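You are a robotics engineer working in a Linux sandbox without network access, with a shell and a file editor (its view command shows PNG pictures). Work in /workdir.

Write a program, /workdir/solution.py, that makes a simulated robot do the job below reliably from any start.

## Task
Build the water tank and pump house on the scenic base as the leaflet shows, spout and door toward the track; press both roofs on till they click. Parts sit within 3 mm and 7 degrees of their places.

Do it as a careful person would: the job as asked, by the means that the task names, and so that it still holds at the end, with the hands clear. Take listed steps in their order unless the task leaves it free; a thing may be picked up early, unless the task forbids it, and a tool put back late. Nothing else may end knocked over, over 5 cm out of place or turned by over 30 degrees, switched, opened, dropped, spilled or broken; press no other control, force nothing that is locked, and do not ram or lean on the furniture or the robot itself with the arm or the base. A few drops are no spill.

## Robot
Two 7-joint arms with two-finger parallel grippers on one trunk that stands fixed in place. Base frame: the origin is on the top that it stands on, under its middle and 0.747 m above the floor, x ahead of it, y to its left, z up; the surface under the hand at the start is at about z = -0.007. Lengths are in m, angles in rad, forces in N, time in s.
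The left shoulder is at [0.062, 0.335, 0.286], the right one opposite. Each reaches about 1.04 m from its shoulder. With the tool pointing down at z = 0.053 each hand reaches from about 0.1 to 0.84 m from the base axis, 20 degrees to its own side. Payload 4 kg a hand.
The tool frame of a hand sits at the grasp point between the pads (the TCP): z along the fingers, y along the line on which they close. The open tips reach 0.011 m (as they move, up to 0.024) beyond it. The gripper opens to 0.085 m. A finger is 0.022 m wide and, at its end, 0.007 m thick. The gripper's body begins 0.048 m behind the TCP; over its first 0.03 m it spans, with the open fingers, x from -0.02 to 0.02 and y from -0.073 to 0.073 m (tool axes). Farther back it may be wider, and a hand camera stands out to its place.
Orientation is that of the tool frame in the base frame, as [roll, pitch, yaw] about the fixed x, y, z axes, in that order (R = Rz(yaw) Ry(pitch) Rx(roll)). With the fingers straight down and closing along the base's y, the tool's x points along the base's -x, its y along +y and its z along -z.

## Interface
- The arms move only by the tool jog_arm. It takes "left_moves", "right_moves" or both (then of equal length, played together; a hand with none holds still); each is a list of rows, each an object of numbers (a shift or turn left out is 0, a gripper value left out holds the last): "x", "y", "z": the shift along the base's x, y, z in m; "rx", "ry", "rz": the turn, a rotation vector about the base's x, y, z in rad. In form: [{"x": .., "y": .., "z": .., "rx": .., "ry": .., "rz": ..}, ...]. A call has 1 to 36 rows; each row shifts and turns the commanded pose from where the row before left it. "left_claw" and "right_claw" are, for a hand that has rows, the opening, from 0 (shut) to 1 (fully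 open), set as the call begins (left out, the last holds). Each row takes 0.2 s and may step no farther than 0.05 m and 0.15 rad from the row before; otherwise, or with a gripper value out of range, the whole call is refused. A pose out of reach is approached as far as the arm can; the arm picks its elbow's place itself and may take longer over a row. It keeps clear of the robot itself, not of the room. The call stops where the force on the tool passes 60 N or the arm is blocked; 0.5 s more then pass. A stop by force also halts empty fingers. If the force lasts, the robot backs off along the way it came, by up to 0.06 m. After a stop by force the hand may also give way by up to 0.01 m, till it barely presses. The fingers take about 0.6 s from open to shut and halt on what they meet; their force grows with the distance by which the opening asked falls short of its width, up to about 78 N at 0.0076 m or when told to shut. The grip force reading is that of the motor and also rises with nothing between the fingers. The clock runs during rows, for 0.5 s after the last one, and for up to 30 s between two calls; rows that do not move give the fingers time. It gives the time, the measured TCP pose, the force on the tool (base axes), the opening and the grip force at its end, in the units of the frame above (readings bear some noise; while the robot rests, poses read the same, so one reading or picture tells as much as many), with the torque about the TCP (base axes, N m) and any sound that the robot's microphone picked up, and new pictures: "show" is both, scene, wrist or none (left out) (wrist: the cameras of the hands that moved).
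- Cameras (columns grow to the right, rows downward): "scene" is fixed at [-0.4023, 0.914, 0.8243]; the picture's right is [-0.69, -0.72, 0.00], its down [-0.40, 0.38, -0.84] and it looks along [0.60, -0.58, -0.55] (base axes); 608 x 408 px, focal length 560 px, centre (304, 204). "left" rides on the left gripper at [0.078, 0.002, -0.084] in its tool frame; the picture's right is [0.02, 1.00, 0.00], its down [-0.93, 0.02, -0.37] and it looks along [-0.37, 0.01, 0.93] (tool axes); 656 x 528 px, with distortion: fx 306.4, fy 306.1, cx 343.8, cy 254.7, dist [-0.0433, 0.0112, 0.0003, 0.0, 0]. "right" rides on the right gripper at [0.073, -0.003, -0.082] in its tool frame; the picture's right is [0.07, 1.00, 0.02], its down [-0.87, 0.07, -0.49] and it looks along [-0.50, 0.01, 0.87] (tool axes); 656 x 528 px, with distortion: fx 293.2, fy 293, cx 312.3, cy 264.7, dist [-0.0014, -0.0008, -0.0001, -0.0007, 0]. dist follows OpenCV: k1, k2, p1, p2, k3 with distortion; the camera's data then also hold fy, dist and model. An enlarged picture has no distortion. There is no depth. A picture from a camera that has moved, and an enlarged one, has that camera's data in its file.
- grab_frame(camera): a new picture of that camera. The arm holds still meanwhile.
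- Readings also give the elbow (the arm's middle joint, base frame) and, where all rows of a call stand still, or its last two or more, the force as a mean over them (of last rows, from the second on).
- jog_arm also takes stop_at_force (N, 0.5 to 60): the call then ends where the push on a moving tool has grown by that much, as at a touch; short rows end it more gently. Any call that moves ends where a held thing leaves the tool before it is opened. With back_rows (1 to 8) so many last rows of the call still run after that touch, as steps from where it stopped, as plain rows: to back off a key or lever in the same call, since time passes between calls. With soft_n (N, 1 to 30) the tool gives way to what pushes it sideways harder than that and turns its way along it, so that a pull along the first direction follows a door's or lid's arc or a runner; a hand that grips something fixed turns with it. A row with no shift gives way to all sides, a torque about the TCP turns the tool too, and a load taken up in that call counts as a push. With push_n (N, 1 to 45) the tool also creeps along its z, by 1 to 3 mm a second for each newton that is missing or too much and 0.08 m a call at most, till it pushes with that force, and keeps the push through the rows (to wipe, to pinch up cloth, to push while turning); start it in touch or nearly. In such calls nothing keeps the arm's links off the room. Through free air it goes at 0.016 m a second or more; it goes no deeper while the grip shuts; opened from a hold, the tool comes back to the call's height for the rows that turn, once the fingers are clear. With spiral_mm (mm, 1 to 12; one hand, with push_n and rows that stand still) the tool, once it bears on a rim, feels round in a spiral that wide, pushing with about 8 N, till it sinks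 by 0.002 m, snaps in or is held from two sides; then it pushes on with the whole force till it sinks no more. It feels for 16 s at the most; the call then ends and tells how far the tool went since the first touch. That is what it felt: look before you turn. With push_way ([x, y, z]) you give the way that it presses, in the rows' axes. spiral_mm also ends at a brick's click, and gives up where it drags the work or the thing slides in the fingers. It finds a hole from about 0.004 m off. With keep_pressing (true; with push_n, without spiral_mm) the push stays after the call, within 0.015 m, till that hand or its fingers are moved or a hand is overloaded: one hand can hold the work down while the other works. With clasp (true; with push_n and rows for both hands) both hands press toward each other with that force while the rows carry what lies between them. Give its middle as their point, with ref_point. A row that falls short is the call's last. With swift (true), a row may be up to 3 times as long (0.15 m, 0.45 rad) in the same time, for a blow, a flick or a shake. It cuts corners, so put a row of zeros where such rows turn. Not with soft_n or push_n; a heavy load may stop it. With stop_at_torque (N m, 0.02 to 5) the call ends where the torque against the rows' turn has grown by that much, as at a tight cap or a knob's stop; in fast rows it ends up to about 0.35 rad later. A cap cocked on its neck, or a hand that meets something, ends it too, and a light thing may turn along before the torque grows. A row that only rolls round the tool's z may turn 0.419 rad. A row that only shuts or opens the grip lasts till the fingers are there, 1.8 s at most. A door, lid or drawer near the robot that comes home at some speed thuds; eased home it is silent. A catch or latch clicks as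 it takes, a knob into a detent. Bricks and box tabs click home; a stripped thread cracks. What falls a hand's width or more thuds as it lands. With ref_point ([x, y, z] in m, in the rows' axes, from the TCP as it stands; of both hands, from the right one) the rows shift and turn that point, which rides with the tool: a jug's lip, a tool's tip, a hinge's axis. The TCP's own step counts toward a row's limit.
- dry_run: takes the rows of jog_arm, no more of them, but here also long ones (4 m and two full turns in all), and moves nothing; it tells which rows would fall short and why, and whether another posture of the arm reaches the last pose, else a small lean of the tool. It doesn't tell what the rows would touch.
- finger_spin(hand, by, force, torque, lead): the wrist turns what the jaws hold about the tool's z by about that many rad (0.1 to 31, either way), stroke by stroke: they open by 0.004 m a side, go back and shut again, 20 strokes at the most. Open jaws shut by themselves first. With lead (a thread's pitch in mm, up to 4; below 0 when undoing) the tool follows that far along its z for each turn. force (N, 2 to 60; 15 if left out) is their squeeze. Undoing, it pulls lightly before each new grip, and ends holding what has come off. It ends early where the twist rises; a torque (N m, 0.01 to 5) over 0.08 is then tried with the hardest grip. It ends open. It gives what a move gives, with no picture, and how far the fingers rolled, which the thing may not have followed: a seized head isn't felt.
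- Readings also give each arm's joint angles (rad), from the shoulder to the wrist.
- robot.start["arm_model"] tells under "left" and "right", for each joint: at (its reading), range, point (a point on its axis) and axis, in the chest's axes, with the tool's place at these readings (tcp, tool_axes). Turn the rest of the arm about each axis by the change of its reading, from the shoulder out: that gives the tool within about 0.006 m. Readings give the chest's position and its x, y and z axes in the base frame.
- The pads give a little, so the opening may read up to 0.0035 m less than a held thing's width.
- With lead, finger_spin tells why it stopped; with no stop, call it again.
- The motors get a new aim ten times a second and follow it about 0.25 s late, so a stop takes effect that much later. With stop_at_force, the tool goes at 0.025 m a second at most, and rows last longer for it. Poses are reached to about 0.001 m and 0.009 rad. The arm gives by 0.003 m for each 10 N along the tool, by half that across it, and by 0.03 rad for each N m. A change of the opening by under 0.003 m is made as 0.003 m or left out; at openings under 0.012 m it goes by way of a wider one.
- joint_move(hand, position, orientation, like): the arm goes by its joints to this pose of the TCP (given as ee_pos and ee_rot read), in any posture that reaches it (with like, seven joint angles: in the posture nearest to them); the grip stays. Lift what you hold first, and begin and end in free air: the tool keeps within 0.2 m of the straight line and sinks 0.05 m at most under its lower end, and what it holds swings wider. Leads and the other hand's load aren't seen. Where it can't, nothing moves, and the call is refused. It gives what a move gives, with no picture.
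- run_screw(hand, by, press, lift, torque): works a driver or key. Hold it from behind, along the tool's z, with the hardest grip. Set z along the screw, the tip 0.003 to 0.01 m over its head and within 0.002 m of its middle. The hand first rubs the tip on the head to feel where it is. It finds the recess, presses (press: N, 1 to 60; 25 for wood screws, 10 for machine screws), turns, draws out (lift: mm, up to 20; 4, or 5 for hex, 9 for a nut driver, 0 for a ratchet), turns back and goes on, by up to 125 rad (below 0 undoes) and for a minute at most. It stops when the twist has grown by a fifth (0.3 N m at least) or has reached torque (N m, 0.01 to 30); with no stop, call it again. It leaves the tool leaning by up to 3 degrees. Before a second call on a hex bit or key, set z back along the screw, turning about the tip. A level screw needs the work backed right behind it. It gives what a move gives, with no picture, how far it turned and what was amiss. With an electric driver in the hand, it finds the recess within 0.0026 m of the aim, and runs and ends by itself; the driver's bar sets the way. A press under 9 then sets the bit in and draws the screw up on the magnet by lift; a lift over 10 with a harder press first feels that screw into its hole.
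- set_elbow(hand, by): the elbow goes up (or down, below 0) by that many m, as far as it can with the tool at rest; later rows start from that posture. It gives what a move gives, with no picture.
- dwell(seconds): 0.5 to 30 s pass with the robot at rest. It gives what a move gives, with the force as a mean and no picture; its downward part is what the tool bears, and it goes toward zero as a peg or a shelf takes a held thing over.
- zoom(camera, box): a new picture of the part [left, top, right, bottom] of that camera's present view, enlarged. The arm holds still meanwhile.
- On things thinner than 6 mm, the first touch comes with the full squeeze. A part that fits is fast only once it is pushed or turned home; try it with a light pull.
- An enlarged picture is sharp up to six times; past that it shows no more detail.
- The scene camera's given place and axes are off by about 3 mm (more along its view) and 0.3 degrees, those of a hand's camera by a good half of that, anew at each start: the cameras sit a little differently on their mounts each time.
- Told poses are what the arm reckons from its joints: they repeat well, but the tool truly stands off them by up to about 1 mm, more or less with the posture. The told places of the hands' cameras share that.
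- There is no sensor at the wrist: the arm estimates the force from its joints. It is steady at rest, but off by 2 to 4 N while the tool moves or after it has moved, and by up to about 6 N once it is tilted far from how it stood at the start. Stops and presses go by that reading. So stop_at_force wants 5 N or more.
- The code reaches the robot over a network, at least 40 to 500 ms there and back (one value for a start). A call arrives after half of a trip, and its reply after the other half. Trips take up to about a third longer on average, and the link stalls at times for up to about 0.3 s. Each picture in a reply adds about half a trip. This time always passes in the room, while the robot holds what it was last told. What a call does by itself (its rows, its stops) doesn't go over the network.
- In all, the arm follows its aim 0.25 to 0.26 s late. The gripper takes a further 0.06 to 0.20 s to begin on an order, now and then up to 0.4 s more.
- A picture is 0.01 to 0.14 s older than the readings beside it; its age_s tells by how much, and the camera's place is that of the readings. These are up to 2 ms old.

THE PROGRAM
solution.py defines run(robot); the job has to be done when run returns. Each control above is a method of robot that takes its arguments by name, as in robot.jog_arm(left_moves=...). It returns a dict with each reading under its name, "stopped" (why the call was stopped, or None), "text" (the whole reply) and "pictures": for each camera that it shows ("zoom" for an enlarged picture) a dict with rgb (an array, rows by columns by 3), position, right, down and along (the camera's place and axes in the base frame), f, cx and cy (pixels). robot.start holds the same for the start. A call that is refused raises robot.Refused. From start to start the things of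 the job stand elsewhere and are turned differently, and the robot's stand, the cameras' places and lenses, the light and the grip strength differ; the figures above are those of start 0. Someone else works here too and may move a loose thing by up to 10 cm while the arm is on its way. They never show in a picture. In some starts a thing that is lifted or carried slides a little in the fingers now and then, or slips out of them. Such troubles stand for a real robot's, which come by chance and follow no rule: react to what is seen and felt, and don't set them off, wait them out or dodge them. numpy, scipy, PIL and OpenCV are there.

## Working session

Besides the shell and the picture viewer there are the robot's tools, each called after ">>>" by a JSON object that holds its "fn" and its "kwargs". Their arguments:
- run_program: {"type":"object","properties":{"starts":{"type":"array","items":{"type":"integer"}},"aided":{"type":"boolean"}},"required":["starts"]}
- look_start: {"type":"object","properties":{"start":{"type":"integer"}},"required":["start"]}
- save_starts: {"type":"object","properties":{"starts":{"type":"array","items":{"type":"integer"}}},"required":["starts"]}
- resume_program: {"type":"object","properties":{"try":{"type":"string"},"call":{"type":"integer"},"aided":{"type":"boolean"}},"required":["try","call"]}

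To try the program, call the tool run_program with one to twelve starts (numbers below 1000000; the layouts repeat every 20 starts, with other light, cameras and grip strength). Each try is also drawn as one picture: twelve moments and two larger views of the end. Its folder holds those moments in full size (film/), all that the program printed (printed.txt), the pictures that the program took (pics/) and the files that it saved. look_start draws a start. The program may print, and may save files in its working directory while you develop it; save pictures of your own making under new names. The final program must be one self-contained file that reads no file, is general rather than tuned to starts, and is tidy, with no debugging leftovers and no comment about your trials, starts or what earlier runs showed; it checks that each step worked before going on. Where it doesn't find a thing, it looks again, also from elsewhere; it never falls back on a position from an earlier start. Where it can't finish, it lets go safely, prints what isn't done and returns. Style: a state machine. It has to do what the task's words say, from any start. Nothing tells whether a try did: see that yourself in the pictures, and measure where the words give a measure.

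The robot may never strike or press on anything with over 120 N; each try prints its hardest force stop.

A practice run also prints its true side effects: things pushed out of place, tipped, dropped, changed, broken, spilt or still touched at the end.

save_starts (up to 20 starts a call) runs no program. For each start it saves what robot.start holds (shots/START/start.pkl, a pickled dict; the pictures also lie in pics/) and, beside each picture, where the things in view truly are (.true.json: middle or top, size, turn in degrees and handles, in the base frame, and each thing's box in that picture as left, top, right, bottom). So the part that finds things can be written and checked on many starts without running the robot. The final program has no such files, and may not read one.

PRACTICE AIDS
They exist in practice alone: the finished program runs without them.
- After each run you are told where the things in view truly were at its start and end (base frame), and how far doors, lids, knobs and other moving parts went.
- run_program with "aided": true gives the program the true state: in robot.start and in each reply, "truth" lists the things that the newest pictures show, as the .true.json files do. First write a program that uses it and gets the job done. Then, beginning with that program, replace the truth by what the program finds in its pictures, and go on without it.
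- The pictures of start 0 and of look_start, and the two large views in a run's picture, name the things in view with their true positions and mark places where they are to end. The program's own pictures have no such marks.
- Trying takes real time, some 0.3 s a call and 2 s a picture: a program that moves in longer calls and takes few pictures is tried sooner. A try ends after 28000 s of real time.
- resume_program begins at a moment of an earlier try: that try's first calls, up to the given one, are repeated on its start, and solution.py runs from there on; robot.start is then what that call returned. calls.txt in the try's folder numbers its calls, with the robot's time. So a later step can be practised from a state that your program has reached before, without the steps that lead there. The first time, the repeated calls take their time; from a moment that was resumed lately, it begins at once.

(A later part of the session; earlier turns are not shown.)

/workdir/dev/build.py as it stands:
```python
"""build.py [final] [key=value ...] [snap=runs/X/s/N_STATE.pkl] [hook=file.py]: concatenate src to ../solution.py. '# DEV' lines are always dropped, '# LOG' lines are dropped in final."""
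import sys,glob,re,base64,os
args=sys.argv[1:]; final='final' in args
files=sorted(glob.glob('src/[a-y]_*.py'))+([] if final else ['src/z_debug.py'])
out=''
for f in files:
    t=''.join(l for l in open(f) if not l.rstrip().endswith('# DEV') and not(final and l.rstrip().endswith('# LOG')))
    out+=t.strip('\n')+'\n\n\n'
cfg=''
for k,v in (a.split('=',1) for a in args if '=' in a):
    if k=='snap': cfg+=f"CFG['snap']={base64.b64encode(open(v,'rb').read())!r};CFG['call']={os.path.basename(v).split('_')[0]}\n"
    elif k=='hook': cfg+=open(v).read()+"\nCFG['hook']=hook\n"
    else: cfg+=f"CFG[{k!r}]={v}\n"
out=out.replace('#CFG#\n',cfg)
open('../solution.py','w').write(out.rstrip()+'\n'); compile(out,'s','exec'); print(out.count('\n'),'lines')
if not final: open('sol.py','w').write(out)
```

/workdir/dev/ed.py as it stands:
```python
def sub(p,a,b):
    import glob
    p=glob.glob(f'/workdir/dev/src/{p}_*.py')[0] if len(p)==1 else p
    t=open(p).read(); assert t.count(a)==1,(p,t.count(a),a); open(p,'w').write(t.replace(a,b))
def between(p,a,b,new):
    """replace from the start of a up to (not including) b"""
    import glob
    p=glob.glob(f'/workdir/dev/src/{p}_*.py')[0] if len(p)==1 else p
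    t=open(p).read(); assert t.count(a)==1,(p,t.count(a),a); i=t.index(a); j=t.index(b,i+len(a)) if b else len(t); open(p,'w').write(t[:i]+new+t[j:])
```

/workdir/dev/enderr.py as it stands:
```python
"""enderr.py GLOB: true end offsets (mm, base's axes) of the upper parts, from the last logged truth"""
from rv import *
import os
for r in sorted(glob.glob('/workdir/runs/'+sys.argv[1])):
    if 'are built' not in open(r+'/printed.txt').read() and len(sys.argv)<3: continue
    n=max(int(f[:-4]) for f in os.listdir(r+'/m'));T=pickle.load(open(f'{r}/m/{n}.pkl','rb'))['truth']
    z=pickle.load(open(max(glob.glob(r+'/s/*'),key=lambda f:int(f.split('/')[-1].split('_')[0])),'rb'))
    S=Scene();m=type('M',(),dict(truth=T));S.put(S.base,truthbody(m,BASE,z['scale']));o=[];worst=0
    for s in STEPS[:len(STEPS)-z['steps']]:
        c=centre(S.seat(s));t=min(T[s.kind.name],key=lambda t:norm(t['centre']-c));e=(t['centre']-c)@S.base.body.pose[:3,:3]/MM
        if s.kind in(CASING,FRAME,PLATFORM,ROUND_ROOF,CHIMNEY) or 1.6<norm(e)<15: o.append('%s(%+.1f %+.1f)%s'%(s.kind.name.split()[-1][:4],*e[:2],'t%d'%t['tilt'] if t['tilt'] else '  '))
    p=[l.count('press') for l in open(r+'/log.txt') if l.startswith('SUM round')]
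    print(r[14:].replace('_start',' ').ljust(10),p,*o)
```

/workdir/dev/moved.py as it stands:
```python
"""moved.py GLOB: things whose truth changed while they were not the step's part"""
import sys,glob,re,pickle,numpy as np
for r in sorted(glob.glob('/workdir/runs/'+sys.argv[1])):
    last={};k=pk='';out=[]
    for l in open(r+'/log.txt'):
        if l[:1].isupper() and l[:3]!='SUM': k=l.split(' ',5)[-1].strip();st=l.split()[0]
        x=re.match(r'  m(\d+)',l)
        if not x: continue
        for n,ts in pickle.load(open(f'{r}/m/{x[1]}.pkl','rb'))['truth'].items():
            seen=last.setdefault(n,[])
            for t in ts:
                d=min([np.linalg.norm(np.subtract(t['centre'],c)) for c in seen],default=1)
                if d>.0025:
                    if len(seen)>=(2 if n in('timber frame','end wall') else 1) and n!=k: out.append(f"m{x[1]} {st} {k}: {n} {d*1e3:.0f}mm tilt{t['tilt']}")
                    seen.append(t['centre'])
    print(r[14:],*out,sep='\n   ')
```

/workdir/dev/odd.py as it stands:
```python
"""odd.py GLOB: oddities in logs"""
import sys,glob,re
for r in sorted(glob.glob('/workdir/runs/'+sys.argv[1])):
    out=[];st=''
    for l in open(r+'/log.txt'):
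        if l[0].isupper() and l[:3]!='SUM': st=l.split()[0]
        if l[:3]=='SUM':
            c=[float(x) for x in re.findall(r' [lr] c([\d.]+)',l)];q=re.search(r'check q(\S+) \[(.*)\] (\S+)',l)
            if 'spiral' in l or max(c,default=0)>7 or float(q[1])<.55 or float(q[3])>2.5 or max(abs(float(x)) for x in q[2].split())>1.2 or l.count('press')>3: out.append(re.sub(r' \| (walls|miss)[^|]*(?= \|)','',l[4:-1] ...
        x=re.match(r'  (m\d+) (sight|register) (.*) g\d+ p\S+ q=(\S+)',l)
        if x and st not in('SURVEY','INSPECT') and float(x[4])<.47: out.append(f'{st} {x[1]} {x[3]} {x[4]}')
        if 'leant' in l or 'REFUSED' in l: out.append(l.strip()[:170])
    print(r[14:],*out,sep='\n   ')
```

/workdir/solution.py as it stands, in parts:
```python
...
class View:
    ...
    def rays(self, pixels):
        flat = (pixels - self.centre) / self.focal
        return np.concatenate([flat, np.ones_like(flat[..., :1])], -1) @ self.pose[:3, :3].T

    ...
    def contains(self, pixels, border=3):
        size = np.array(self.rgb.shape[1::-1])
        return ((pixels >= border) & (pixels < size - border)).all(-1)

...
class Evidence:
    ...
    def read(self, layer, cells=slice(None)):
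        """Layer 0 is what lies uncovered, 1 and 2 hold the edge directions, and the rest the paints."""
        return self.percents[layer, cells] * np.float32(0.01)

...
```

>>> {"fn": "run_program", "kwargs": {"starts": [2008,2012,2003,2007,2009,2014,2017,2019], "aided": true}}

```text
start 2008: the program ran to its end; ended at 1628 s after 713 calls; force stops 0; side effects: none; picture: runs/034_start2008/film.png
truly, at the start (base frame, m): scenic base middle [0.35, 0.032, 0.025], turned -87.0 degrees; red pipe casing middle [0.216, 0.331, 0.028], turned 36.0 degrees; timber frame middle [0.253, 0.414, 0.029], turned 93.0 degrees; timber frame middle [0.238, 0.376, 0.029], turned 94.0 degrees; tank platform middle [0.331, 0.41, 0.009], turned 165.0 degrees; water tank middle [0.339, 0.32, 0.027], turned -64.0 degrees; white model ladder middle [0.263, 0.249, 0.052], turned -87.0 degrees; door wall middle [0.295, -0.222, 0.02], turned 156.0 degrees; two-window wall middle [0.349, -0.217, 0.02], turned 90.0 degrees; end wall middle [0.301, -0.304, 0.02], turned -127.0 degrees; end wall middle [0.313, -0.318, 0.02], turned 48.0 degrees; brick chimney middle [0.366, -0.311, 0.014], turned -21.0 degrees; round green roof middle [0.35, 0.254, 0.018], turned 97.0 degrees; grey gabled roof middle [0.401, -0.233, 0.016], turned -47.0 degrees; water stop leaflet middle [0.566, 0.096, 0.129], turned -82.0 degrees; water tank parts board middle [0.303, 0.329, 0.004], turned -87.0 degrees
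truly, at the end (base frame, m): scenic base middle [0.351, 0.032, 0.025], turned -86.0 degrees; red pipe casing middle [0.361, 0.094, 0.042], turned -177.0 degrees; timber frame middle [0.363, 0.072, 0.042], turned -87.0 degrees; timber frame middle [0.36, 0.116, 0.042], turned -86.0 degrees; tank platform middle [0.361, 0.094, 0.069], turned 94.0 degrees; water tank middle [0.353, 0.093, 0.095], turned -86.0 degrees; white model ladder middle [0.364, 0.056, 0.066], turned -86.0 degrees; door wall middle [0.357, -0.039, 0.034], turned -87.0 degrees; end wall middle [0.377, -0.063, 0.034], turned 4.0 degrees; brick chimney middle [0.375, -0.039, 0.08], turned 3.0 degrees; round green roof middle [0.362, 0.094, 0.128], turned 65.0 degrees; grey gabled roof middle [0.375, -0.039, 0.06], turned 94.0 degrees; water tank parts board middle [0.303, 0.329, 0.004], turned -87.0 degrees; pump house parts board middle [0.347, -0.262, 0.008], turned -94.0 degrees; water stop leaflet middle [0.566, 0.096, 0.129], turned -82.0 degrees
inspect: there is no clear way
carry: the tank platform is not in the fingers as expected
The water tank and the pump house are built.
real 2191 s, cpu 343 s, 203 pictures, 328 MB

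start 2012: the program ran to its end; ended at 2171 s after 865 calls; force stops 0; side effects: none; picture: runs/034_start2012/film.png
truly, at the start (base frame, m): scenic base middle [0.332, -0.063, 0.02], turned -105.0 degrees; red pipe casing middle [0.378, 0.373, 0.018], turned -77.0 degrees; timber frame middle [0.358, 0.331, 0.024], turned 75.0 degrees; timber frame middle [0.345, 0.283, 0.024], turned 75.0 degrees; tank platform middle [0.446, 0.282, 0.005], turned 14.0 degrees; water tank middle [0.401, 0.125, 0.022], turned -68.0 degrees; white model ladder middle [0.316, 0.171, 0.048], turned -105.0 degrees; door wall middle [0.249, -0.264, 0.016], turned -158.0 degrees; round green roof middle [0.423, 0.193, 0.013], turned -179.0 degrees; grey gabled roof middle [0.311, -0.273, 0.011], turned -14.0 degrees; water stop leaflet middle [0.533, -0.083, 0.125], turned -103.0 degrees; water tank parts board middle [0.379, 0.235, 0.0], turned -105.0 degrees; pump house parts board middle [0.242, -0.322, 0.003], turned -110.0 degrees
truly, at the end (base frame, m): scenic base middle [0.332, -0.063, 0.02], turned -105.0 degrees; red pipe casing middle [0.361, -0.007, 0.038], turned 166.0 degrees; timber frame middle [0.356, -0.028, 0.038], turned -104.0 degrees; timber frame middle [0.367, 0.014, 0.038], turned 76.0 degrees; tank platform middle [0.361, -0.006, 0.065], turned -104.0 degrees; water tank middle [0.352, -0.003, 0.091], turned -104.0 degrees; white model ladder middle [0.352, -0.043, 0.062], turned -105.0 degrees; two-window wall middle [0.352, -0.142, 0.03], turned 75.0 degrees; end wall middle [0.328, -0.161, 0.03], turned -14.0 degrees; brick chimney middle [0.334, -0.137, 0.076], turned 75.0 degrees; round green roof middle [0.361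, -0.006, 0.124], turned 146.0 degrees; grey gabled roof middle [0.334, -0.137, 0.056], turned 75.0 degrees; pump house parts board middle [0.241, -0.321, 0.003], turned -110.0 degrees; water tank parts board middle [0.379, 0.235, 0.0], turned -105.0 degrees; water stop leaflet middle [0.533, -0.083, 0.125], turned -103.0 degrees
align: stopped in row 2 (left hand): the held thing left the tool; the commanded pose is now the measured one
carry: stopped (right hand): the held thing left the tool; the commanded pose is now the measured one
The water tank and the pump house are built.
real 2744 s, cpu 433 s, 244 pictures, 344 MB

start 2003: the program ran to its end; ended at 1301 s after 608 calls; force stops 0; side effects: none; picture: runs/034_start2003/film.png
truly, at the start (base frame, m): scenic base middle [0.388, 0.025, 0.024], turned -78.0 degrees; red pipe casing middle [0.214, 0.413, 0.027], turned 17.0 degrees; timber frame middle [0.233, 0.39, 0.028], turned 103.0 degrees; timber frame middle [0.243, 0.34, 0.028], turned 102.0 degrees; tank platform middle [0.347, 0.444, 0.006], turned -157.0 degrees; water tank middle [0.364, 0.331, 0.026], turned 56.0 degrees; white model ladder middle [0.268, 0.226, 0.052], turned -78.0 degrees; door wall middle [0.4, -0.222, 0.019], turned -29.0 degrees; two-window wall middle [0.35, -0.224, 0.019], turned 171.0 degrees; end wall middle [0.378, -0.304, 0.019], turned 102.0 degrees; end wall middle [0.387, -0.339, 0.019], turned -125.0 degrees; brick chimney middle [0.477, -0.359, 0.013], turned -20.0 degrees; round green roof middle [0.362, 0.253, 0.017], turned 108.0 degrees; grey gabled roof middle [0.471, -0.204, 0.014], turned -152.0 degrees; water stop leaflet middle [0.602, 0.029, 0.128], turned -74.0 degrees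; water tank parts board middle [0.296, 0.312, 0.003], turned -78.0 degrees
truly, at the end (base frame, m): scenic base middle [0.387, 0.025, 0.024], turned -78.0 degrees; red pipe casing middle [0.388, 0.089, 0.041], turned 12.0 degrees; timber frame middle [0.392, 0.068, 0.042], turned -78.0 degrees; timber frame middle [0.383, 0.111, 0.042], turned 102.0 degrees; tank platform middle [0.387, 0.09, 0.069], turned 102.0 degrees; water tank middle [0.378, 0.087, 0.095], turned -78.0 degrees; white model ladder middle [0.396, 0.051, 0.066], turned -78.0 degrees; door wall middle [0.403, -0.046, 0.033], turned 101.0 degrees; end wall middle [0.417, -0.017, 0.033], turned -168.0 degrees; end wall middle [0.427, -0.066, 0.033], turned -168.0 degrees; brick chimney middle [0.422, -0.041, 0.079], turned 13.0 degrees; round green roof middle [0.387, 0.089, 0.129], turned 87.0 degrees; grey gabled roof middle [0.422, -0.042, 0.06], turned -78.0 degrees; pump house parts board middle [0.413, -0.27, 0.006], turned -88.0 degrees; water tank parts board middle [0.296, 0.312, 0.003], turned -78.0 degrees
The water tank and the pump house are built.
real 1769 s, cpu 236 s, 180 pictures, 320 MB

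start 2007: the program ran to its end; ended at 1204 s after 619 calls; force stops 0; side effects: none; picture: runs/034_start2007/film.png
truly, at the start (base frame, m): scenic base middle [0.375, 0.004, 0.023], turned -103.0 degrees; red pipe casing middle [0.364, 0.293, 0.027], turned -95.0 degrees; timber frame middle [0.389, 0.4, 0.027], turned 77.0 degrees; timber frame middle [0.36, 0.334, 0.027], turned 67.0 degrees; tank platform middle [0.458, 0.383, 0.007], turned 83.0 degrees; water tank middle [0.456, 0.298, 0.025], turned 51.0 degrees; white model ladder middle [0.351, 0.235, 0.052], turned -103.0 degrees; door wall middle [0.271, -0.193, 0.019], turned 77.0 degrees; two-window wall middle [0.316, -0.206, 0.019], turned 83.0 degrees; end wall middle [0.247, -0.28, 0.019], turned 161.0 degrees; end wall middle [0.224, -0.333, 0.019], turned 168.0 degrees; brick chimney middle [0.33, -0.277, 0.013], turned 19.0 degrees; round green roof middle [0.458, 0.171, 0.016], turned 164.0 degrees; grey gabled roof middle [0.401, -0.188, 0.014], turned 37.0 degrees; water stop leaflet middle [0.598, 0.049, 0.127], turned -100.0 degrees; water tank parts board middle [0.413, 0.303, 0.002], turned -103.0 degrees
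truly, at the end (base frame, m): scenic base middle [0.375, 0.004, 0.023], turned -103.0 degrees; red pipe casing middle [0.403, 0.062, 0.041], turned -13.0 degrees; timber frame middle [0.398, 0.04, 0.042], turned -103.0 degrees; timber frame middle [0.408, 0.083, 0.042], turned -103.0 degrees; tank platform middle [0.404, 0.062, 0.069], turned -103.0 degrees; water tank middle [0.395, 0.064, 0.096], turned -103.0 degrees; white model ladder middle [0.395, 0.024, 0.066], turned 77.0 degrees; door wall middle [0.36, -0.068, 0.033], turned 77.0 degrees; end wall middle [0.384, -0.048, 0.033], turned -13.0 degrees; end wall middle [0.373, -0.097, 0.033], turned 168.0 degrees; brick chimney middle [0.378, -0.073, 0.08], turned -14.0 degrees; round green roof middle [0.404, 0.062, 0.13], turned 119.0 degrees; grey gabled roof middle [0.378, -0.072, 0.06], turned 77.0 degrees; water tank parts board middle [0.413, 0.303, 0.002], turned -103.0 degrees; pump house parts board middle [0.293, -0.262, 0.006], turned -109.0 degrees
The water tank and the pump house are built.
real 1684 s, cpu 254 s, 182 pictures, 315 MB

start 2009: the program ran to its end; ended at 1167 s after 632 calls; force stops 0; side effects: none; picture: runs/034_start2009/film.png
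truly, at the start (base frame, m): scenic base middle [0.327, 0.009, 0.021], turned -92.0 degrees; red pipe casing middle [0.201, 0.309, 0.018], turned -62.0 degrees; timber frame middle [0.26, 0.41, 0.024], turned 85.0 degrees; timber frame middle [0.261, 0.321, 0.024], turned 69.0 degrees; tank platform middle [0.349, 0.446, 0.003], turned -178.0 degrees; water tank middle [0.336, 0.293, 0.022], turned 103.0 degrees; white model ladder middle [0.26, 0.236, 0.048], turned -92.0 degrees; door wall middle [0.238, -0.223, 0.016], turned 41.0 degrees; two-window wall middle [0.275, -0.219, 0.016], turned 45.0 degrees; end wall middle [0.257, -0.332, 0.017], turned -127.0 degrees; brick chimney middle [0.306, -0.24, 0.01], turned -100.0 degrees; round green roof middle [0.33, 0.219, 0.014], turned -31.0 degrees; grey gabled roof middle [0.333, -0.181, 0.012], turned -92.0 degrees; water stop leaflet middle [0.541, 0.093, 0.126], turned -95.0 degrees; water tank parts board middle [0.305, 0.31, 0.001], turned -92.0 degrees; pump house parts board middle [0.301, -0.265, 0.004], turned -86.0 degrees
truly, at the end (base frame, m): scenic base middle [0.327, 0.009, 0.021], turned -92.0 degrees; red pipe casing middle [0.343, 0.069, 0.038], turned 87.0 degrees; timber frame middle [0.342, 0.047, 0.038], turned -92.0 degrees; timber frame middle [0.343, 0.09, 0.038], turned -92.0 degrees; tank platform middle [0.343, 0.069, 0.064], turned 88.0 degrees; water tank middle [0.334, 0.069, 0.089], turned -92.0 degrees; white model ladder middle [0.341, 0.032, 0.061], turned -92.0 degrees; end wall middle [0.344, -0.084, 0.03], turned 179.0 degrees; brick chimney middle [0.345, -0.06, 0.074], turned -91.0 degrees; round green roof middle [0.342, 0.068, 0.121], turned -46.0 degrees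; grey gabled roof middle [0.345, -0.061, 0.055], turned -91.0 degrees; water tank parts board middle [0.305, 0.31, 0.001], turned -92.0 degrees; pump house parts board middle [0.301, -0.265, 0.004], turned -86.0 degrees; water stop leaflet middle [0.541, 0.093, 0.126], turned -95.0 degrees
The water tank and the pump house are built.
real 1783 s, cpu 276 s, 182 pictures, 319 MB

start 2014: the program ran to its end; ended at 1537 s after 694 calls; force stops 0; side effects: none; picture: runs/034_start2014/film.png
truly, at the start (base frame, m): scenic base middle [0.37, 0.01, 0.017], turned -102.0 degrees; red pipe casing middle [0.28, 0.321, -0.001], turned 84.0 degrees; timber frame middle [0.38, 0.399, 0.02], turned 78.0 degrees; timber frame middle [0.37, 0.353, 0.02], turned 78.0 degrees; tank platform middle [0.49, 0.4, 0.0], turned 27.0 degrees; water tank middle [0.445, 0.214, 0.018], turned 62.0 degrees; white model ladder middle [0.347, 0.246, 0.043], turned -102.0 degrees; door wall middle [0.27, -0.231, 0.013], turned 126.0 degrees; two-window wall middle [0.223, -0.217, 0.013], turned 84.0 degrees; end wall middle [0.213, -0.269, 0.013], turned 116.0 degrees; end wall middle [0.193, -0.315, 0.013], turned 135.0 degrees; brick chimney middle [0.228, -0.162, 0.007], turned -93.0 degrees; round green roof middle [0.434, 0.313, 0.01], turned -151.0 degrees; grey gabled roof middle [0.367, -0.277, 0.003], turned 166.0 degrees; water tank parts board middle [0.404, 0.309, -0.003], turned -102.0 degrees; water stop leaflet middle [0.601, 0.029, 0.123], turned -104.0 degrees
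truly, at the end (base frame, m): scenic base middle [0.37, 0.01, 0.017], turned -102.0 degrees; red pipe casing middle [0.395, 0.064, 0.033], turned -102.0 degrees; timber frame middle [0.391, 0.044, 0.033], turned -102.0 degrees; timber frame middle [0.4, 0.084, 0.033], turned 78.0 degrees; tank platform middle [0.396, 0.064, 0.059], turned -102.0 degrees; water tank middle [0.387, 0.065, 0.084], turned -102.0 degrees; white model ladder middle [0.388, 0.028, 0.056], turned -102.0 degrees; door wall middle [0.358, -0.057, 0.026], turned 78.0 degrees; end wall middle [0.379, -0.038, 0.026], turned 167.0 degrees; end wall middle [0.369, -0.083, 0.026], turned 168.0 degrees; brick chimney middle [0.375, -0.061, 0.069], turned 168.0 degrees; round green roof middle [0.396, 0.064, 0.115], turned 169.0 degrees; grey gabled roof middle [0.375, -0.061, 0.05], turned -102.0 degrees; water tank parts board middle [0.403, 0.309, -0.003], turned -102.0 degrees; pump house parts board middle [0.258, -0.268, 0.001], turned -110.0 degrees
inspect: the end wall is not where it seemed to be
The water tank and the pump house are built.
real 2295 s, cpu 519 s, 210 pictures, 376 MB

start 2017: the program ran to its end; ended at 1554 s after 706 calls; force stops 0; side effects: none; picture: runs/034_start2017/film.png
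truly, at the start (base frame, m): scenic base middle [0.348, -0.043, 0.018], turned -101.0 degrees; red pipe casing middle [0.276, 0.291, 0.016], turned -65.0 degrees; timber frame middle [0.351, 0.346, 0.022], turned 79.0 degrees; timber frame middle [0.335, 0.317, 0.022], turned 78.0 degrees; tank platform middle [0.447, 0.374, 0.002], turned -58.0 degrees; water tank middle [0.402, 0.241, 0.02], turned -142.0 degrees; white model ladder middle [0.321, 0.193, 0.045], turned -101.0 degrees; door wall middle [0.215, -0.277, 0.014], turned -140.0 degrees; two-window wall middle [0.244, -0.282, 0.014], turned 21.0 degrees; end wall middle [0.228, -0.343, 0.014], turned -127.0 degrees; end wall middle [0.21, -0.399, 0.014], turned -89.0 degrees; round green roof middle [0.445, 0.134, 0.01], turned 167.0 degrees; grey gabled roof middle [0.274, -0.411, 0.01], turned -28.0 degrees; water stop leaflet middle [0.563, -0.108, 0.125], turned -100.0 degrees; water tank parts board middle [0.377, 0.257, -0.001], turned -101.0 degrees; pump house parts board middle [0.251, -0.328, 0.002], turned -95.0 degrees
truly, at the end (base frame, m): scenic base middle [0.348, -0.043, 0.018], turned -101.0 degrees; red pipe casing middle [0.372, 0.011, 0.035], turned -101.0 degrees; timber frame middle [0.368, -0.009, 0.035], turned -101.0 degrees; timber frame middle [0.376, 0.032, 0.035], turned -101.0 degrees; tank platform middle [0.372, 0.011, 0.06], turned -101.0 degrees; water tank middle [0.364, 0.013, 0.085], turned -101.0 degrees; white model ladder middle [0.365, -0.024, 0.058], turned -100.0 degrees; door wall middle [0.336, -0.109, 0.028], turned -101.0 degrees; end wall middle [0.358, -0.09, 0.028], turned 169.0 degrees; end wall middle [0.349, -0.135, 0.028], turned -11.0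 degrees; brick chimney middle [0.353, -0.113, 0.07], turned -11.0 degrees; round green roof middle [0.373, 0.012, 0.116], turned 139.0 degrees; grey gabled roof middle [0.353, -0.113, 0.052], turned 79.0 degrees; pump house parts board middle [0.251, -0.328, 0.002], turned -95.0 degrees; water tank parts board middle [0.376, 0.257, -0.001], turned -101.0 degrees; water stop leaflet middle [0.563, -0.108, 0.125], turned -100.0 degrees
take: the round roof is no longer where it was
inspect: the round roof is not where it seemed to be
The water tank and the pump house are built.
real 2062 s, cpu 363 s, 218 pictures, 363 MB

start 2019: the program ran to its end; ended at 1403 s after 622 calls; force stops 0; side effects: none; picture: runs/034_start2019/film.png
truly, at the start (base frame, m): scenic base middle [0.402, -0.041, 0.019], turned -77.0 degrees; red pipe casing middle [0.19, 0.273, 0.017], turned 50.0 degrees; timber frame middle [0.266, 0.303, 0.023], turned 119.0 degrees; timber frame middle [0.254, 0.257, 0.023], turned 103.0 degrees; tank platform middle [0.311, 0.369, 0.003], turned -101.0 degrees; water tank middle [0.359, 0.272, 0.021], turned 49.0 degrees; white model ladder middle [0.285, 0.17, 0.045], turned -76.0 degrees; door wall middle [0.42, -0.264, 0.015], turned 33.0 degrees; two-window wall middle [0.375, -0.264, 0.015], turned -118.0 degrees; end wall middle [0.419, -0.323, 0.015], turned 101.0 degrees; end wall middle [0.426, -0.368, 0.015], turned -134.0 degrees; brick chimney middle [0.492, -0.361, 0.009], turned -162.0 degrees; round green roof middle [0.361, 0.16, 0.012], turned -114.0 degrees; grey gabled roof middle [0.477, -0.272, 0.01], turned -17.0 degrees; water stop leaflet middle [0.636, -0.059, 0.126], turned -74.0 degrees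; pump house parts board middle [0.443, -0.298, 0.003], turned -82.0 degrees
truly, at the end (base frame, m): scenic base middle [0.401, -0.041, 0.019], turned -77.0 degrees; red pipe casing middle [0.401, 0.018, 0.035], turned 13.0 degrees; timber frame middle [0.405, -0.002, 0.035], turned 103.0 degrees; timber frame middle [0.397, 0.037, 0.035], turned 103.0 degrees; tank platform middle [0.401, 0.017, 0.06], turned -77.0 degrees; water tank middle [0.393, 0.016, 0.085], turned -77.0 degrees; white model ladder middle [0.409, -0.017, 0.058], turned -77.0 degrees; door wall middle [0.418, -0.105, 0.028], turned 103.0 degrees; two-window wall middle [0.451, -0.097, 0.028], turned -77.0 degrees; end wall middle [0.429, -0.079, 0.028], turned -167.0 degrees; end wall middle [0.44, -0.123, 0.028], turned -167.0 degrees; brick chimney middle [0.434, -0.101, 0.07], turned -166.0 degrees; round green roof middle [0.401, 0.018, 0.115], turned -113.0 degrees; grey gabled roof middle [0.434, -0.101, 0.052], turned 103.0 degrees; pump house parts board middle [0.443, -0.298, 0.003], turned -82.0 degrees; water tank parts board middle [0.308, 0.25, 0.0], turned -76.0 degrees
The water tank and the pump house are built.
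real 1884 s, cpu 251 s, 188 pictures, 315 MB
```

```bash
cd /workdir/dev; ./py enderr.py '034*'; python odd.py '034*'; python moved.py '034*'
```

```text
034 2003   [1] casi(-0.0 +0.2)   fram(-0.4 -0.1)   fram(-0.8 -0.3)   plat(-1.2 -0.6)   tank(-0.1 -1.6)   roof(-0.2 -0.8)   chim(-0.6 +0.4)  
034 2007   [1] casi(-0.1 +0.1)   fram(+0.5 +0.2)   fram(+0.2 +0.2)   plat(-0.4 +1.1)   roof(-0.4 +1.1)   chim(+1.6 +0.0)  
034 2008   [1] casi(+0.4 +0.4)   fram(+0.3 +0.9)   fram(+0.7 +0.9)   plat(+0.4 +0.4)   roof(+0.5 +1.4)   chim(+1.0 -0.9)  
034 2009   [1] casi(-0.6 +0.4)   fram(-0.3 -0.4)   fram(+0.2 +0.1)   plat(-0.6 +0.4)   roof(+0.5 -0.6)   chim(-1.3 +1.1)  
034 2012   [1] casi(-0.2 -0.4)   fram(-0.2 +0.0)   fram(-0.4 +0.3)   plat(-1.1 -0.6)   tank(-1.7 -1.8)   roof(-1.1 -0.6)   wall(-0.2 +1.6)   wall(+0.1 +1.7)   chim(-0.4 +1.3)  
034 2014   [1] casi(+0.6 -0.0)   fram(+0.8 +0.7)   fram(+0.2 +0.2)   plat(+0.4 +1.0)   roof(+0.4 +1.0)   chim(+0.3 +0.7)  
034 2017   [1] casi(+0.3 +0.2)   fram(-0.5 +0.1)   fram(+0.2 +0.1)   plat(+0.3 +0.2)   roof(-0.8 +1.0)   chim(+0.5 -0.4)  
034 2019   [1] casi(-0.6 +0.4)   fram(+0.2 +0.8)   fram(-0.4 -0.2)   plat(+0.4 +0.2)   roof(-0.6 +0.4)   chim(-0.2 +0.3)  
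034_start2003
   chimney | lean 0.1 | r c0.0 w13+12 z11 o0 t0 | short 3.1 | spiral -0.2 | check q0.74 [0.1 0.2 0.1] 1.0
034_start2007
034_start2008
   CARRY m82 tank platform 0.42
   two-window wall | r c0.2 w4+12 z24 o0 t0 | short 33.9 | spiral -0.8 | check q0.78 [0.3 0.3 0. ] 0.4
   end wall | r c12.2 w32+12 z23 o0 t0 ASIDE | r c12.9 w32+12 z6 o3 t90 HANDOVER | short -0.0 | check q0.74 [ 0.3 -0.4  0. ] 0.3
034_start2009
   timber frame | l c2.5 w52+12 z37 o3 t15 | short 4.6 | spiral -0.8 | check q0.63 [ 0.   0.4 -0.2] 1.0
   ladder | lean 0.1 | l c1.2 w13+12 z85 o5 t0 | short 4.4 | spiral -0.7 | check q0.68 [-0.3  0.3  0.4] 0.5
   end wall | r c7.7 w4+12 z24 o2 t15 | short 0.4 | check q0.75 [0.  0.3 0.1] 0.9
   end wall | r c7.7 w4+12 z24 o2 t15 | short 0.3 | check q0.76 [0.  0.1 0.2] 0.8
034_start2012
   door wall | r c1.6 w4+12 z24 o2 t15 | r c32.3 w36+5 z18 o9 t90 ASIDE | r c9.9 w44+12 z30 o3 t90 HANDOVER | short -0.1 | check q0.70 [ 0.1  0.3 -0. ] 0.7
   end wall | r c8.8 w4+12 z31 o6 t30 | short -0.1 | check q0.75 [ 0.6  0.3 -0.1] 0.9
   REFUSED joint_move it found no way there; nothing moved
   end wall | r c11.6 w4+12 z25 o4 t30 ASIDE | r c13.9 w32+12 z30 o3 t90 HANDOVER | short -0.2 | check q0.76 [ 0.2 -0.2 -0.1] 0.3
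   chimney | lean -0.6 | r c13.9 w13+8 z1 o4 t105 HANDOVER | short -0.3 | check q0.73 [0.1 0.1 0. ] 0.7
034_start2014
   ALIGN m173 tank platform 0.45
   water tank | l c0.3 w52+12 z29 o0 t0 | short 3.0 | spiral -0.2 | check q0.84 [ 0.1 -0.4 -0.1] 0.2
   end wall | l c7.1 w4+12 z24 o0 t0 | short 0.2 | check q0.68 [-0.2  0.4 -0.2] 0.8
   end wall | r c9.5 w4+12 z31 o6 t30 | short 0.3 | check q0.72 [-0.5  0.  -0. ] 0.3
034_start2017
   TAKE m103 round roof 0.07
   door wall | r c13.7 w44+12 z24 o4 t30 ASIDE | r c0.2 w4+12 z24 o0 t0 | short -0.2 | check q0.75 [-0.3  0.4  0.1] 0.5
   end wall | r c9.6 w4+12 z31 o6 t30 | short 0.0 | check q0.51 [0.2 0.6 0.1] 1.4
   end wall | r c13.6 w32+12 z24 o4 t30 ASIDE | r c3.4 w4+12 z24 o0 t0 | short -0.5 | check q0.76 [ 0.2 -0.  -0.1] 0.3
034_start2019
   tank platform | l c0.8 w55+12 z1 o0 t0 | short -0.1 | check q0.77 [ 0.3 -1.9  0.1] 0.5
   chimney | lean 0.5 | r c0.0 w13+12 z10 o0 t0 | short 2.8 | spiral -0.2 | check q0.78 [-0.1  0.2  0. ] 1.4
034_start2003
   m192 CHECK gabled roof: end wall 3mm tilt0
034_start2007
034_start2008
   m81 CARRY tank platform: timber frame 3mm tilt8
034_start2009
034_start2012
   m151 SURVEY door wall: chimney 9mm tilt88
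034_start2014
034_start2017
034_start2019
```

View /workdir/runs/034_start2008/film.png

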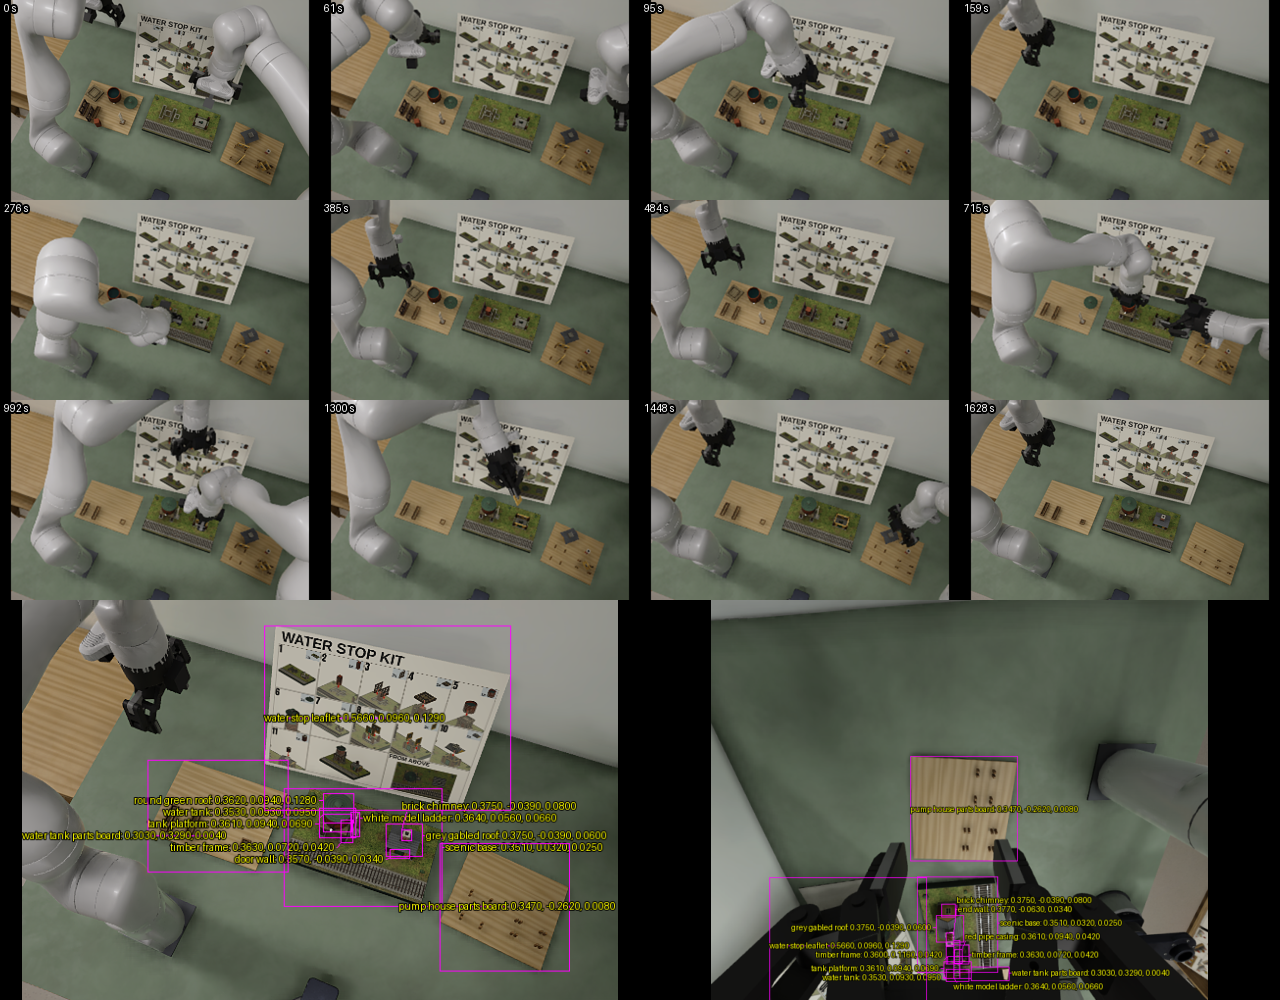

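```bash
cd /workdir/runs/034_start2008; grep -n "tank platform$" log.txt | head -30; awk '/^TAKE.*tank platform/{c++} c==1' log.txt | head -60 | cut -c1-220
```

```text
215:CHOOSE call 202 t=450 real=936 tank platform
216:INSPECT call 202 t=450 real=936 tank platform
227:PLAN call 214 t=484 real=964 tank platform
229:TAKE call 214 t=484 real=964 tank platform
237:CARRY call 223 t=503 real=979 tank platform
243:RECOVER call 230 t=514 real=995 tank platform
246:SURVEY call 233 t=525 real=999 tank platform
263:CHOOSE call 253 t=567 real=1069 tank platform
264:INSPECT call 253 t=567 real=1069 tank platform
270:PLAN call 260 t=609 real=1097 tank platform
272:TAKE call 260 t=609 real=1097 tank platform
280:CARRY call 269 t=630 real=1113 tank platform
285:ALIGN call 275 t=643 real=1133 tank platform
292:INSERT call 280 t=653 real=1145 tank platform
295:RELEASE call 281 t=656 real=1148 tank platform
298:CHECK call 283 t=659 real=1151 tank platform
TAKE call 214 t=484 real=964 tank platform
    215 joi l   -> [331.6 410.6  69.4] F[0.  0.5 1.6] w84.7 g0   
  m80 sight tank platform g1 p76+1 q=0.67 0.67 0.67 0.42 moved [-0.2  0.2  0.7] [ 0.2 -0.2 -0. ] err [0.1 0.9 0.5] yaw -0.4 tilt 0/0
    218 jog l  left_claw=0.78 -> [331.8 410.6  69.4] F[-0.1  0.5  1.6] w66.7 g0   
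    219 jog l [ -0.7   0.1 -24.2] stop_at_force=12.00 -> [330.3 410.   45.4] F[0.8 0.4 0.6] w66.7 g0   
    220 jog l [  0.8   0.8 -20.2] stop_at_force=8.00 -> [331.5 411.3  25.5] F[0.2 0.1 1. ] w66.7 g0   
    221 jog l  left_claw=0.58 -> [331.3 411.3  25.5] F[0.1 0.  1.1] w54.7 g20   
    223 jog l [ 0.  0. 40.] stop_at_force=12.00 -> [331.8 411.8  65.3] F[-0.8 -0.3  1. ] w54.7 g20   
CARRY call 223 t=503 real=979 tank platform
    224 jog l [ 0.  0. 30.] stop_at_force=12.00 -> [331.7 412.1  95.5] F[-0.6 -1.   0.9] w54.7 g20   
    225 joi l   -> [361.1  94.8 110. ] F[-0.2  0.1  0.6] w49.2 g0  (left hand): the held thing left the tool; the commanded pose is now the measured one {'stopped (left hand)': 'the held thing left the tool; the commande
    226 joi r   -> [365.  -58.6 192.2] F[-0.7 -0.7 -1.5] w85.2 g0   
  m81 sight scenic base g1 p78+1 q=0.70 0.70 0.70 0.70 moved [-0.3 -0.1 -0.2] [-0.  -0.  -0.2] err [ 0.4 -0.2 -0.4] yaw 0.3 tilt 0/0
  m82 sight tank platform g1 p77+2 q=0.42 0.42 0.40 0.26 moved [ 0.2  1.5 -9.7] [-0.5 -7.4  0.5] err [ 0.3  3.4 14.6] yaw 0.3 tilt 8/0
RECOVER call 230 t=514 real=995 tank platform
    232 jog l [ 0.   0.  91.5]  -> [361.1  94.7 201.6] F[-0.4  0.7  0.1] w49.2 g0   
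    233 jog r [ 0.   0.  23.7]  -> [365.2 -58.9 216.1] F[-1.3  1.8 -2.7] w85.2 g0   
SURVEY call 233 t=525 real=999 tank platform
    234 joi r   -> [ 359.9 -360.6  280. ] F[-0.4  0.8 -1.6] w85.2 g0   
    235 jog l  left_claw=1.00 -> [361.1  94.8 201.3] F[-0.4  0.6  0.1] w85.2 g0   
    236 joi l   -> [383.2  75.7 307.4] F[-0.5  0.2  1.4] w85.2 g0   
    242 joi l   -> [260.5  61.1 307.7] F[-0.6  1.   1.2] w85.2 g0   
    248 joi l   -> [326.1  92.5 307.7] F[0.  0.1 0.6] w85.2 g0   
  m83 sight tank platform g30000 p79+12 q=0.29 0.29 0.09  err [  48.7 -276.   -57.7] yaw 71.0 tilt 5/0
  m84 sight tank platform g30000 p79+12 q=0.28 0.27 0.10  err [  50.3 -283.3  -62. ] yaw -13.5 tilt 7/0
  m85 sight tank platform g30000 p79+12 q=0.39 0.36 0.08  err [ 28.6  -8.4 -47.4] yaw -88.9 tilt 4/0
  m86 sight tank platform g42 p79+12 q=0.43 0.43 0.43  err [ 20.1  -7.5 -34.4] yaw 89.8 tilt 5/0
  m87 sight tank platform g1 p79+12 q=0.43 0.42 0.41 0.40 moved [-4.1 -1.2 -1. ] [-1.2  3.9  0.7] err [ 16.   -8.7 -35.4] yaw 0.3 tilt 9/0
  m88 sight tank platform g30000 p79+12 q=0.47 0.38 0.36  err [ 28.5  -0.9 -26.9] yaw -76.6 tilt 83/0
  m89 sight tank platform g42 p79+12 q=0.54 0.54 0.53  err [ 25.7   2.2 -26.7] yaw -0.3 tilt 93/0
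  m90 sight tank platform g1 p79+12 q=0.56 0.56 0.56 0.55 moved [ 0.  0. -0.] [ 0. -0.  0.] err [ 25.7   2.2 -26.7] yaw -0.3 tilt 93/0
  m91 sight tank platform g4 p79+12 q=0.74  err [ 0.7  0.3 -0.5] yaw -0.3 tilt 1/0
  m92 sight tank platform g42 p79+12 q=0.74 0.73 0.73  err [ 0.7  0.3 -0.5] yaw -0.3 tilt 1/0
  m93 sight tank platform g1 p79+12 q=0.74 0.74 0.74 moved [-0.  0.  0.] [-0.  0. -0.] err [ 0.7  0.3 -0.5] yaw -0.3 tilt 1/0
CHOOSE call 253 t=567 real=1069 tank platform
INSPECT call 253 t=567 real=1069 tank platform
    254 joi l   -> [371.1 120.7 216.2] F[ 0.5 -0.4  2.5] w85.2 g0   
    257 joi l   -> [355.6  93.2 218.2] F[ 1.  -0.2  0.9] w85.2 g0   
  m94 sight tank platform g36 p91+2 q=0.75 0.75  err [ 0.4  0.1 -0.2] yaw -0.2 tilt 0/0
  m95 sight tank platform g1 p91+2 q=0.75 0.75 0.75 0.75 moved [-0. -0. -0.] [ 0. -0.  0.] err [ 0.4  0.1 -0.2] yaw -0.2 tilt 0/0
  m96 sight scenic base g1 p93+1 q=0.69 0.69 0.65 0.65 moved [-0.1  0.   0.5] [0.  0.  0.1] err [ 0.4 -0.2  0.1] yaw 0.4 tilt 0/0
PLAN call 260 t=609 real=1097 tank platform
  # l c0.1 w58+12 z1 o0 t0
```

```bash
cd /workdir/runs/034_start2019; awk '/^ALIGN.*tank platform/{c++} c==1' log.txt | head -60 | cut -c1-200 | grep -v "joi\|jog"; grep -A12 "^ALIGN.*water tank" log.txt | cut -c1-200
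```

```text
ALIGN call 230 t=534 real=975 tank platform
  m88 register tank footings g1 p81+1 q=0.57 moved [-0.5  2.6 -0.6] [0. 0. 0.] 
  m89 register tank footings g1 p82+1 q=0.62 moved [ 0.2  0.5 -0.1] [ 0. -0. -0.] 
  m90 sight tank platform g1 p81+2 q=0.81 0.81 0.81 moved [-0.5 -0.3 -0.1] [-0.   0.1 -0. ] err [-0.3 -0.1 -0.1] yaw 0.1 tilt 0/0
  # miss 3.0
  m91 register tank footings g1 p83+1 q=0.58 moved [0.  0.4 0.2] [0. 0. 0.] 
  m92 register tank footings g1 p84+1 q=0.63 moved [ 0.7 -1.9  0.3] [ 0. -0. -0.] 
  m93 sight tank platform g1 p83+2 q=0.82 0.82 0.82 moved [0.  0.4 0.3] [ 0. -0. -0.] err [0.2 0.8 1. ] yaw 0.1 tilt 0/0
  # miss 0.7
INSERT call 239 t=551 real=994 tank platform
  # short -0.1
RELEASE call 240 t=553 real=998 tank platform
CHECK call 242 t=557 real=1001 tank platform
  m94 register tank footings g1 p85+1 q=0.57 moved [ 0.4  0.1 -0.1] [ 0. -0.  0.] 
  m95 register tank footings g1 p86+1 q=0.61 moved [ 0.7 -2.2  0. ] [ 0. -0. -0.] 
  m96 sight tank platform g1 p85+2 q=0.77 0.77 0.77 0.77 moved [ 0.3 -1.9  0.1] [ 0.5 -0.  -0.1] err [0.6 0.5 0.2] yaw -0.1 tilt 0/0
  # check q0.77 [ 0.3 -1.9  0.1] 0.5
SUM tank platform | l c0.8 w55+12 z1 o0 t0 | miss 3.0 | miss 0.7 | short -0.1 | check q0.77 [ 0.3 -1.9  0.1] 0.5
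CHOOSE call 246 t=558 real=1005 water tank
INSPECT call 246 t=558 real=1005 water tank
  m97 sight water tank g36 p87+2 q=0.83 0.81 0.80  err [-0.7  0.7 -0.5] yaw 0.3 tilt 0/0
  m98 sight water tank g1 p87+2 q=0.83 0.83 0.83 0.83 moved [-0. -0. -0.] [ 0.  0. -0.] err [-0.7  0.7 -0.5] yaw 0.3 tilt 0/0
  m99 sight tank parts board g1 p88+2 q=0.78 0.78 0.78 moved [ 0.9 -1.1  0.1] [ 0.  -0.  -0.1] err [0.9 0.8 0.2] yaw -0.2 tilt 0/0
  m100 sight round roof g1 p89+1 q=0.66 0.65 0.65 moved [-0.1  0.2  0.5] [-0.  0.  2.] err [0.9 0.6 0.7] yaw -6.8 tilt 0/0
  m101 sight ladder g1 p89+1 q=0.73 0.73 0.73 0.70 moved [-0.1  0.1  0. ] [ 0.   0.  -0.2] err [ 0.5  0.6 -0.4] yaw -1.7 tilt 0/0
PLAN call 255 t=576 real=1022 water tank
  # l c0.2 w52+12 z28 o0 t0
TAKE call 255 t=576 real=1022 water tank
  m102 sight water tank g1 p90+1 q=0.85 0.85 0.85 0.85 moved [ 0.6 -0.1  0.8] [ 0.1 -0.1 -0.2] err [-0.1  0.6  0.2] yaw 0.1 tilt 0/0
CARRY call 264 t=599 real=1036 water tank
  m103 sight scenic base g1 p92+1 q=0.67 0.67 0.67 0.67 moved [-0.3 -2.7  0.6] [0.  0.  0.1] err [ 0.3 -1.6  1.2] yaw 0.2 tilt 0/0
  m104 sight water tank g1 p91+2 q=0.82 0.82 0.82 moved [ 0.7 -0.3  0. ] [-0.4 -0.  -0.4] err [0.6 0.1 0.4] yaw -0.1 tilt 0/0
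ALIGN call 271 t=611 real=1055 water tank
  m105 register tank platform g1 p93+1 q=0.54 moved [-0.4  0.1  0.4] [ 0. -0. -0.] err [-0.6 -0.2  1.1] yaw 0.2 tilt 0/0
  m106 register tank platform g1 p94+1 q=0.68 moved [ 0.9 -1.6 -0.1] [ 0.  0. -0.] err [ 0.7 -1.9  0.6] yaw 0.2 tilt 0/0
  m107 sight water tank g1 p93+2 q=0.81 0.81 0.81 moved [-0.8  0.2  0.5] [0.  0.5 0.2] err [-0.   0.4  1.5] yaw 0.1 tilt 0/0
  # miss 1.0
ALIGN call 271 t=611 real=1055 water tank
    272 jog l [-1.3 -3.2  0. ] stop_at_force=12.00 -> [400.6  15.  133.9] F[ 1.9  1.2 -0.9] w48.1 g51   
    273 jog l [  0.5   0.8 -14.8] stop_at_force=12.00 -> [401.5  16.3 119.3] F[1.5 1.9 1.5] w48.1 g51   
  m105 register tank platform g1 p93+1 q=0.54 moved [-0.4  0.1  0.4] [ 0. -0. -0.] err [-0.6 -0.2  1.1] yaw 0.2 tilt 0/0
  m106 register tank platform g1 p94+1 q=0.68 moved [ 0.9 -1.6 -0.1] [ 0.  0. -0.] err [ 0.7 -1.9  0.6] yaw 0.2 tilt 0/0
  m107 sight water tank g1 p93+2 q=0.81 0.81 0.81 moved [-0.8  0.2  0.5] [0.  0.5 0.2] err [-0.   0.4  1.5] yaw 0.1 tilt 0/0
  # miss 1.0
    277 jog l [-0.2 -0.4 -0.6] stop_at_force=12.00 -> [401.1  15.7 118.9] F[ 3.   0.7 -1. ] w48.1 g51   
INSERT call 277 t=624 real=1066 water tank
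    278 jog l [ 0.3 -0.  -8.5] stop_at_force=8.00 -> [401.2  15.5 111.1] F[0.2 1.8 0.2] w48.1 g51   
  # short -0.3
RELEASE call 278 t=626 real=1069 water tank
    279 jog l  left_claw=0.62 -> [401.6  15.9 110.9] F[ 1.9  1.3 -1.7] w52.9 g0   
```

```bash
cd /workdir/dev; python build.py final; cd ..; awk 'length>120' solution.py | head; grep -n "LOG\|DEV\|note(\|wr(\|log(\|log_\|pickle\|open(\|truth\|start [0-9]" solution.py; python - <<'E'
import ast,re,collections
src=open('/workdir/solution.py').read();t=ast.parse(src)
words=collections.Counter(re.findall(r'[A-Za-z_]\w*',src))
defs=set()
for n in ast.walk(t):
    if isinstance(n,(ast.FunctionDef,ast.ClassDef)): defs.add(n.name)
    if isinstance(n,ast.Name) and isinstance(n.ctx,ast.Store): defs.add(n.id)
    if isinstance(n,ast.Attribute) and isinstance(n.ctx,ast.Store): defs.add(n.attr)
    if isinstance(n,ast.alias): defs.add(n.asname or n.name)
    if isinstance(n,ast.arg): defs.add(n.arg)
print([d for d in defs if words[d]<2])
# unused locals per function
for f in ast.walk(t):
    if isinstance(f,ast.FunctionDef):
        st={n.id for n in ast.walk(f) if isinstance(n,ast.Name) and isinstance(n.ctx,ast.Store)}|{a.arg for a in f.args.args}
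        ld={n.id for n in ast.walk(f) if isinstance(n,ast.Name) and isinstance(n.ctx,ast.Load)}
        u=st-ld-{'_','self'}
        if u: print(f.name,u)
import builtins
ld={n.id for n in ast.walk(t) if isinstance(n,ast.Name) and isinstance(n.ctx,ast.Load)}
print('undefined',ld-defs-set(dir(builtins)))
E
python -m pyflakes solution.py 2>&1 | head -3; sed -n '/^def run/,$p' solution.py
```

```text
2272 lines
266:# How each paint looks: the mean and spread of log(red / green), log(blue / green) and log(brightness).
516:        logs = np.log(cv2.GaussianBlur(self.rgb.astype(np.float32), (0, 0), 0.6) + 6)
671:    for level in np.geomspace(reach, 0.5 * MM, 2 + int(2 * np.log(reach / (0.5 * MM)))):
887:    return order[first][np.argsort(0.05 * np.log(crowd) - merits[order[first]])]
905:        logs[shown] += np.log(cv2.GaussianBlur(alike, (0, 0), 8)[np.int32(y / depth), np.int32(x / depth)] + 1e-3)
['straighten', 'check', 'plumb', 'hand_over', 'survey', 'inspect', 'on_level', 'release', 'align', 'prepare', 'press', 'set_down', 'finish', 'choose', 'insert', 'recover', 'make_room']
undefined {'refusal', 'setback'}
python3.13: No module named pyflakes
def run(robot):
    Build(robot).run()
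```

```bash
cd /workdir/dev; grep -n "rays\|on_level" src/*.py | cut -c1-140; python - <<'E'
from ed import *
between('c',"    def rays(self, pixels):","    def contains(","")
E
python build.py final; cp ../solution.py final_v1.py; cd ..; python -c "import solution; print(len(solution.STEPS))"; rm -rf __pycache__
```

```text
src/c_vision.py:59:    def rays(self, pixels):
src/c_vision.py:63:    def on_level(self, pixels, height):
src/c_vision.py:64:        rays = self.rays(pixels)
src/c_vision.py:65:        return self.eye + rays * (height - self.eye[2]) / np.minimum(rays[..., 2:], -0.02)
2264 lines
13
```

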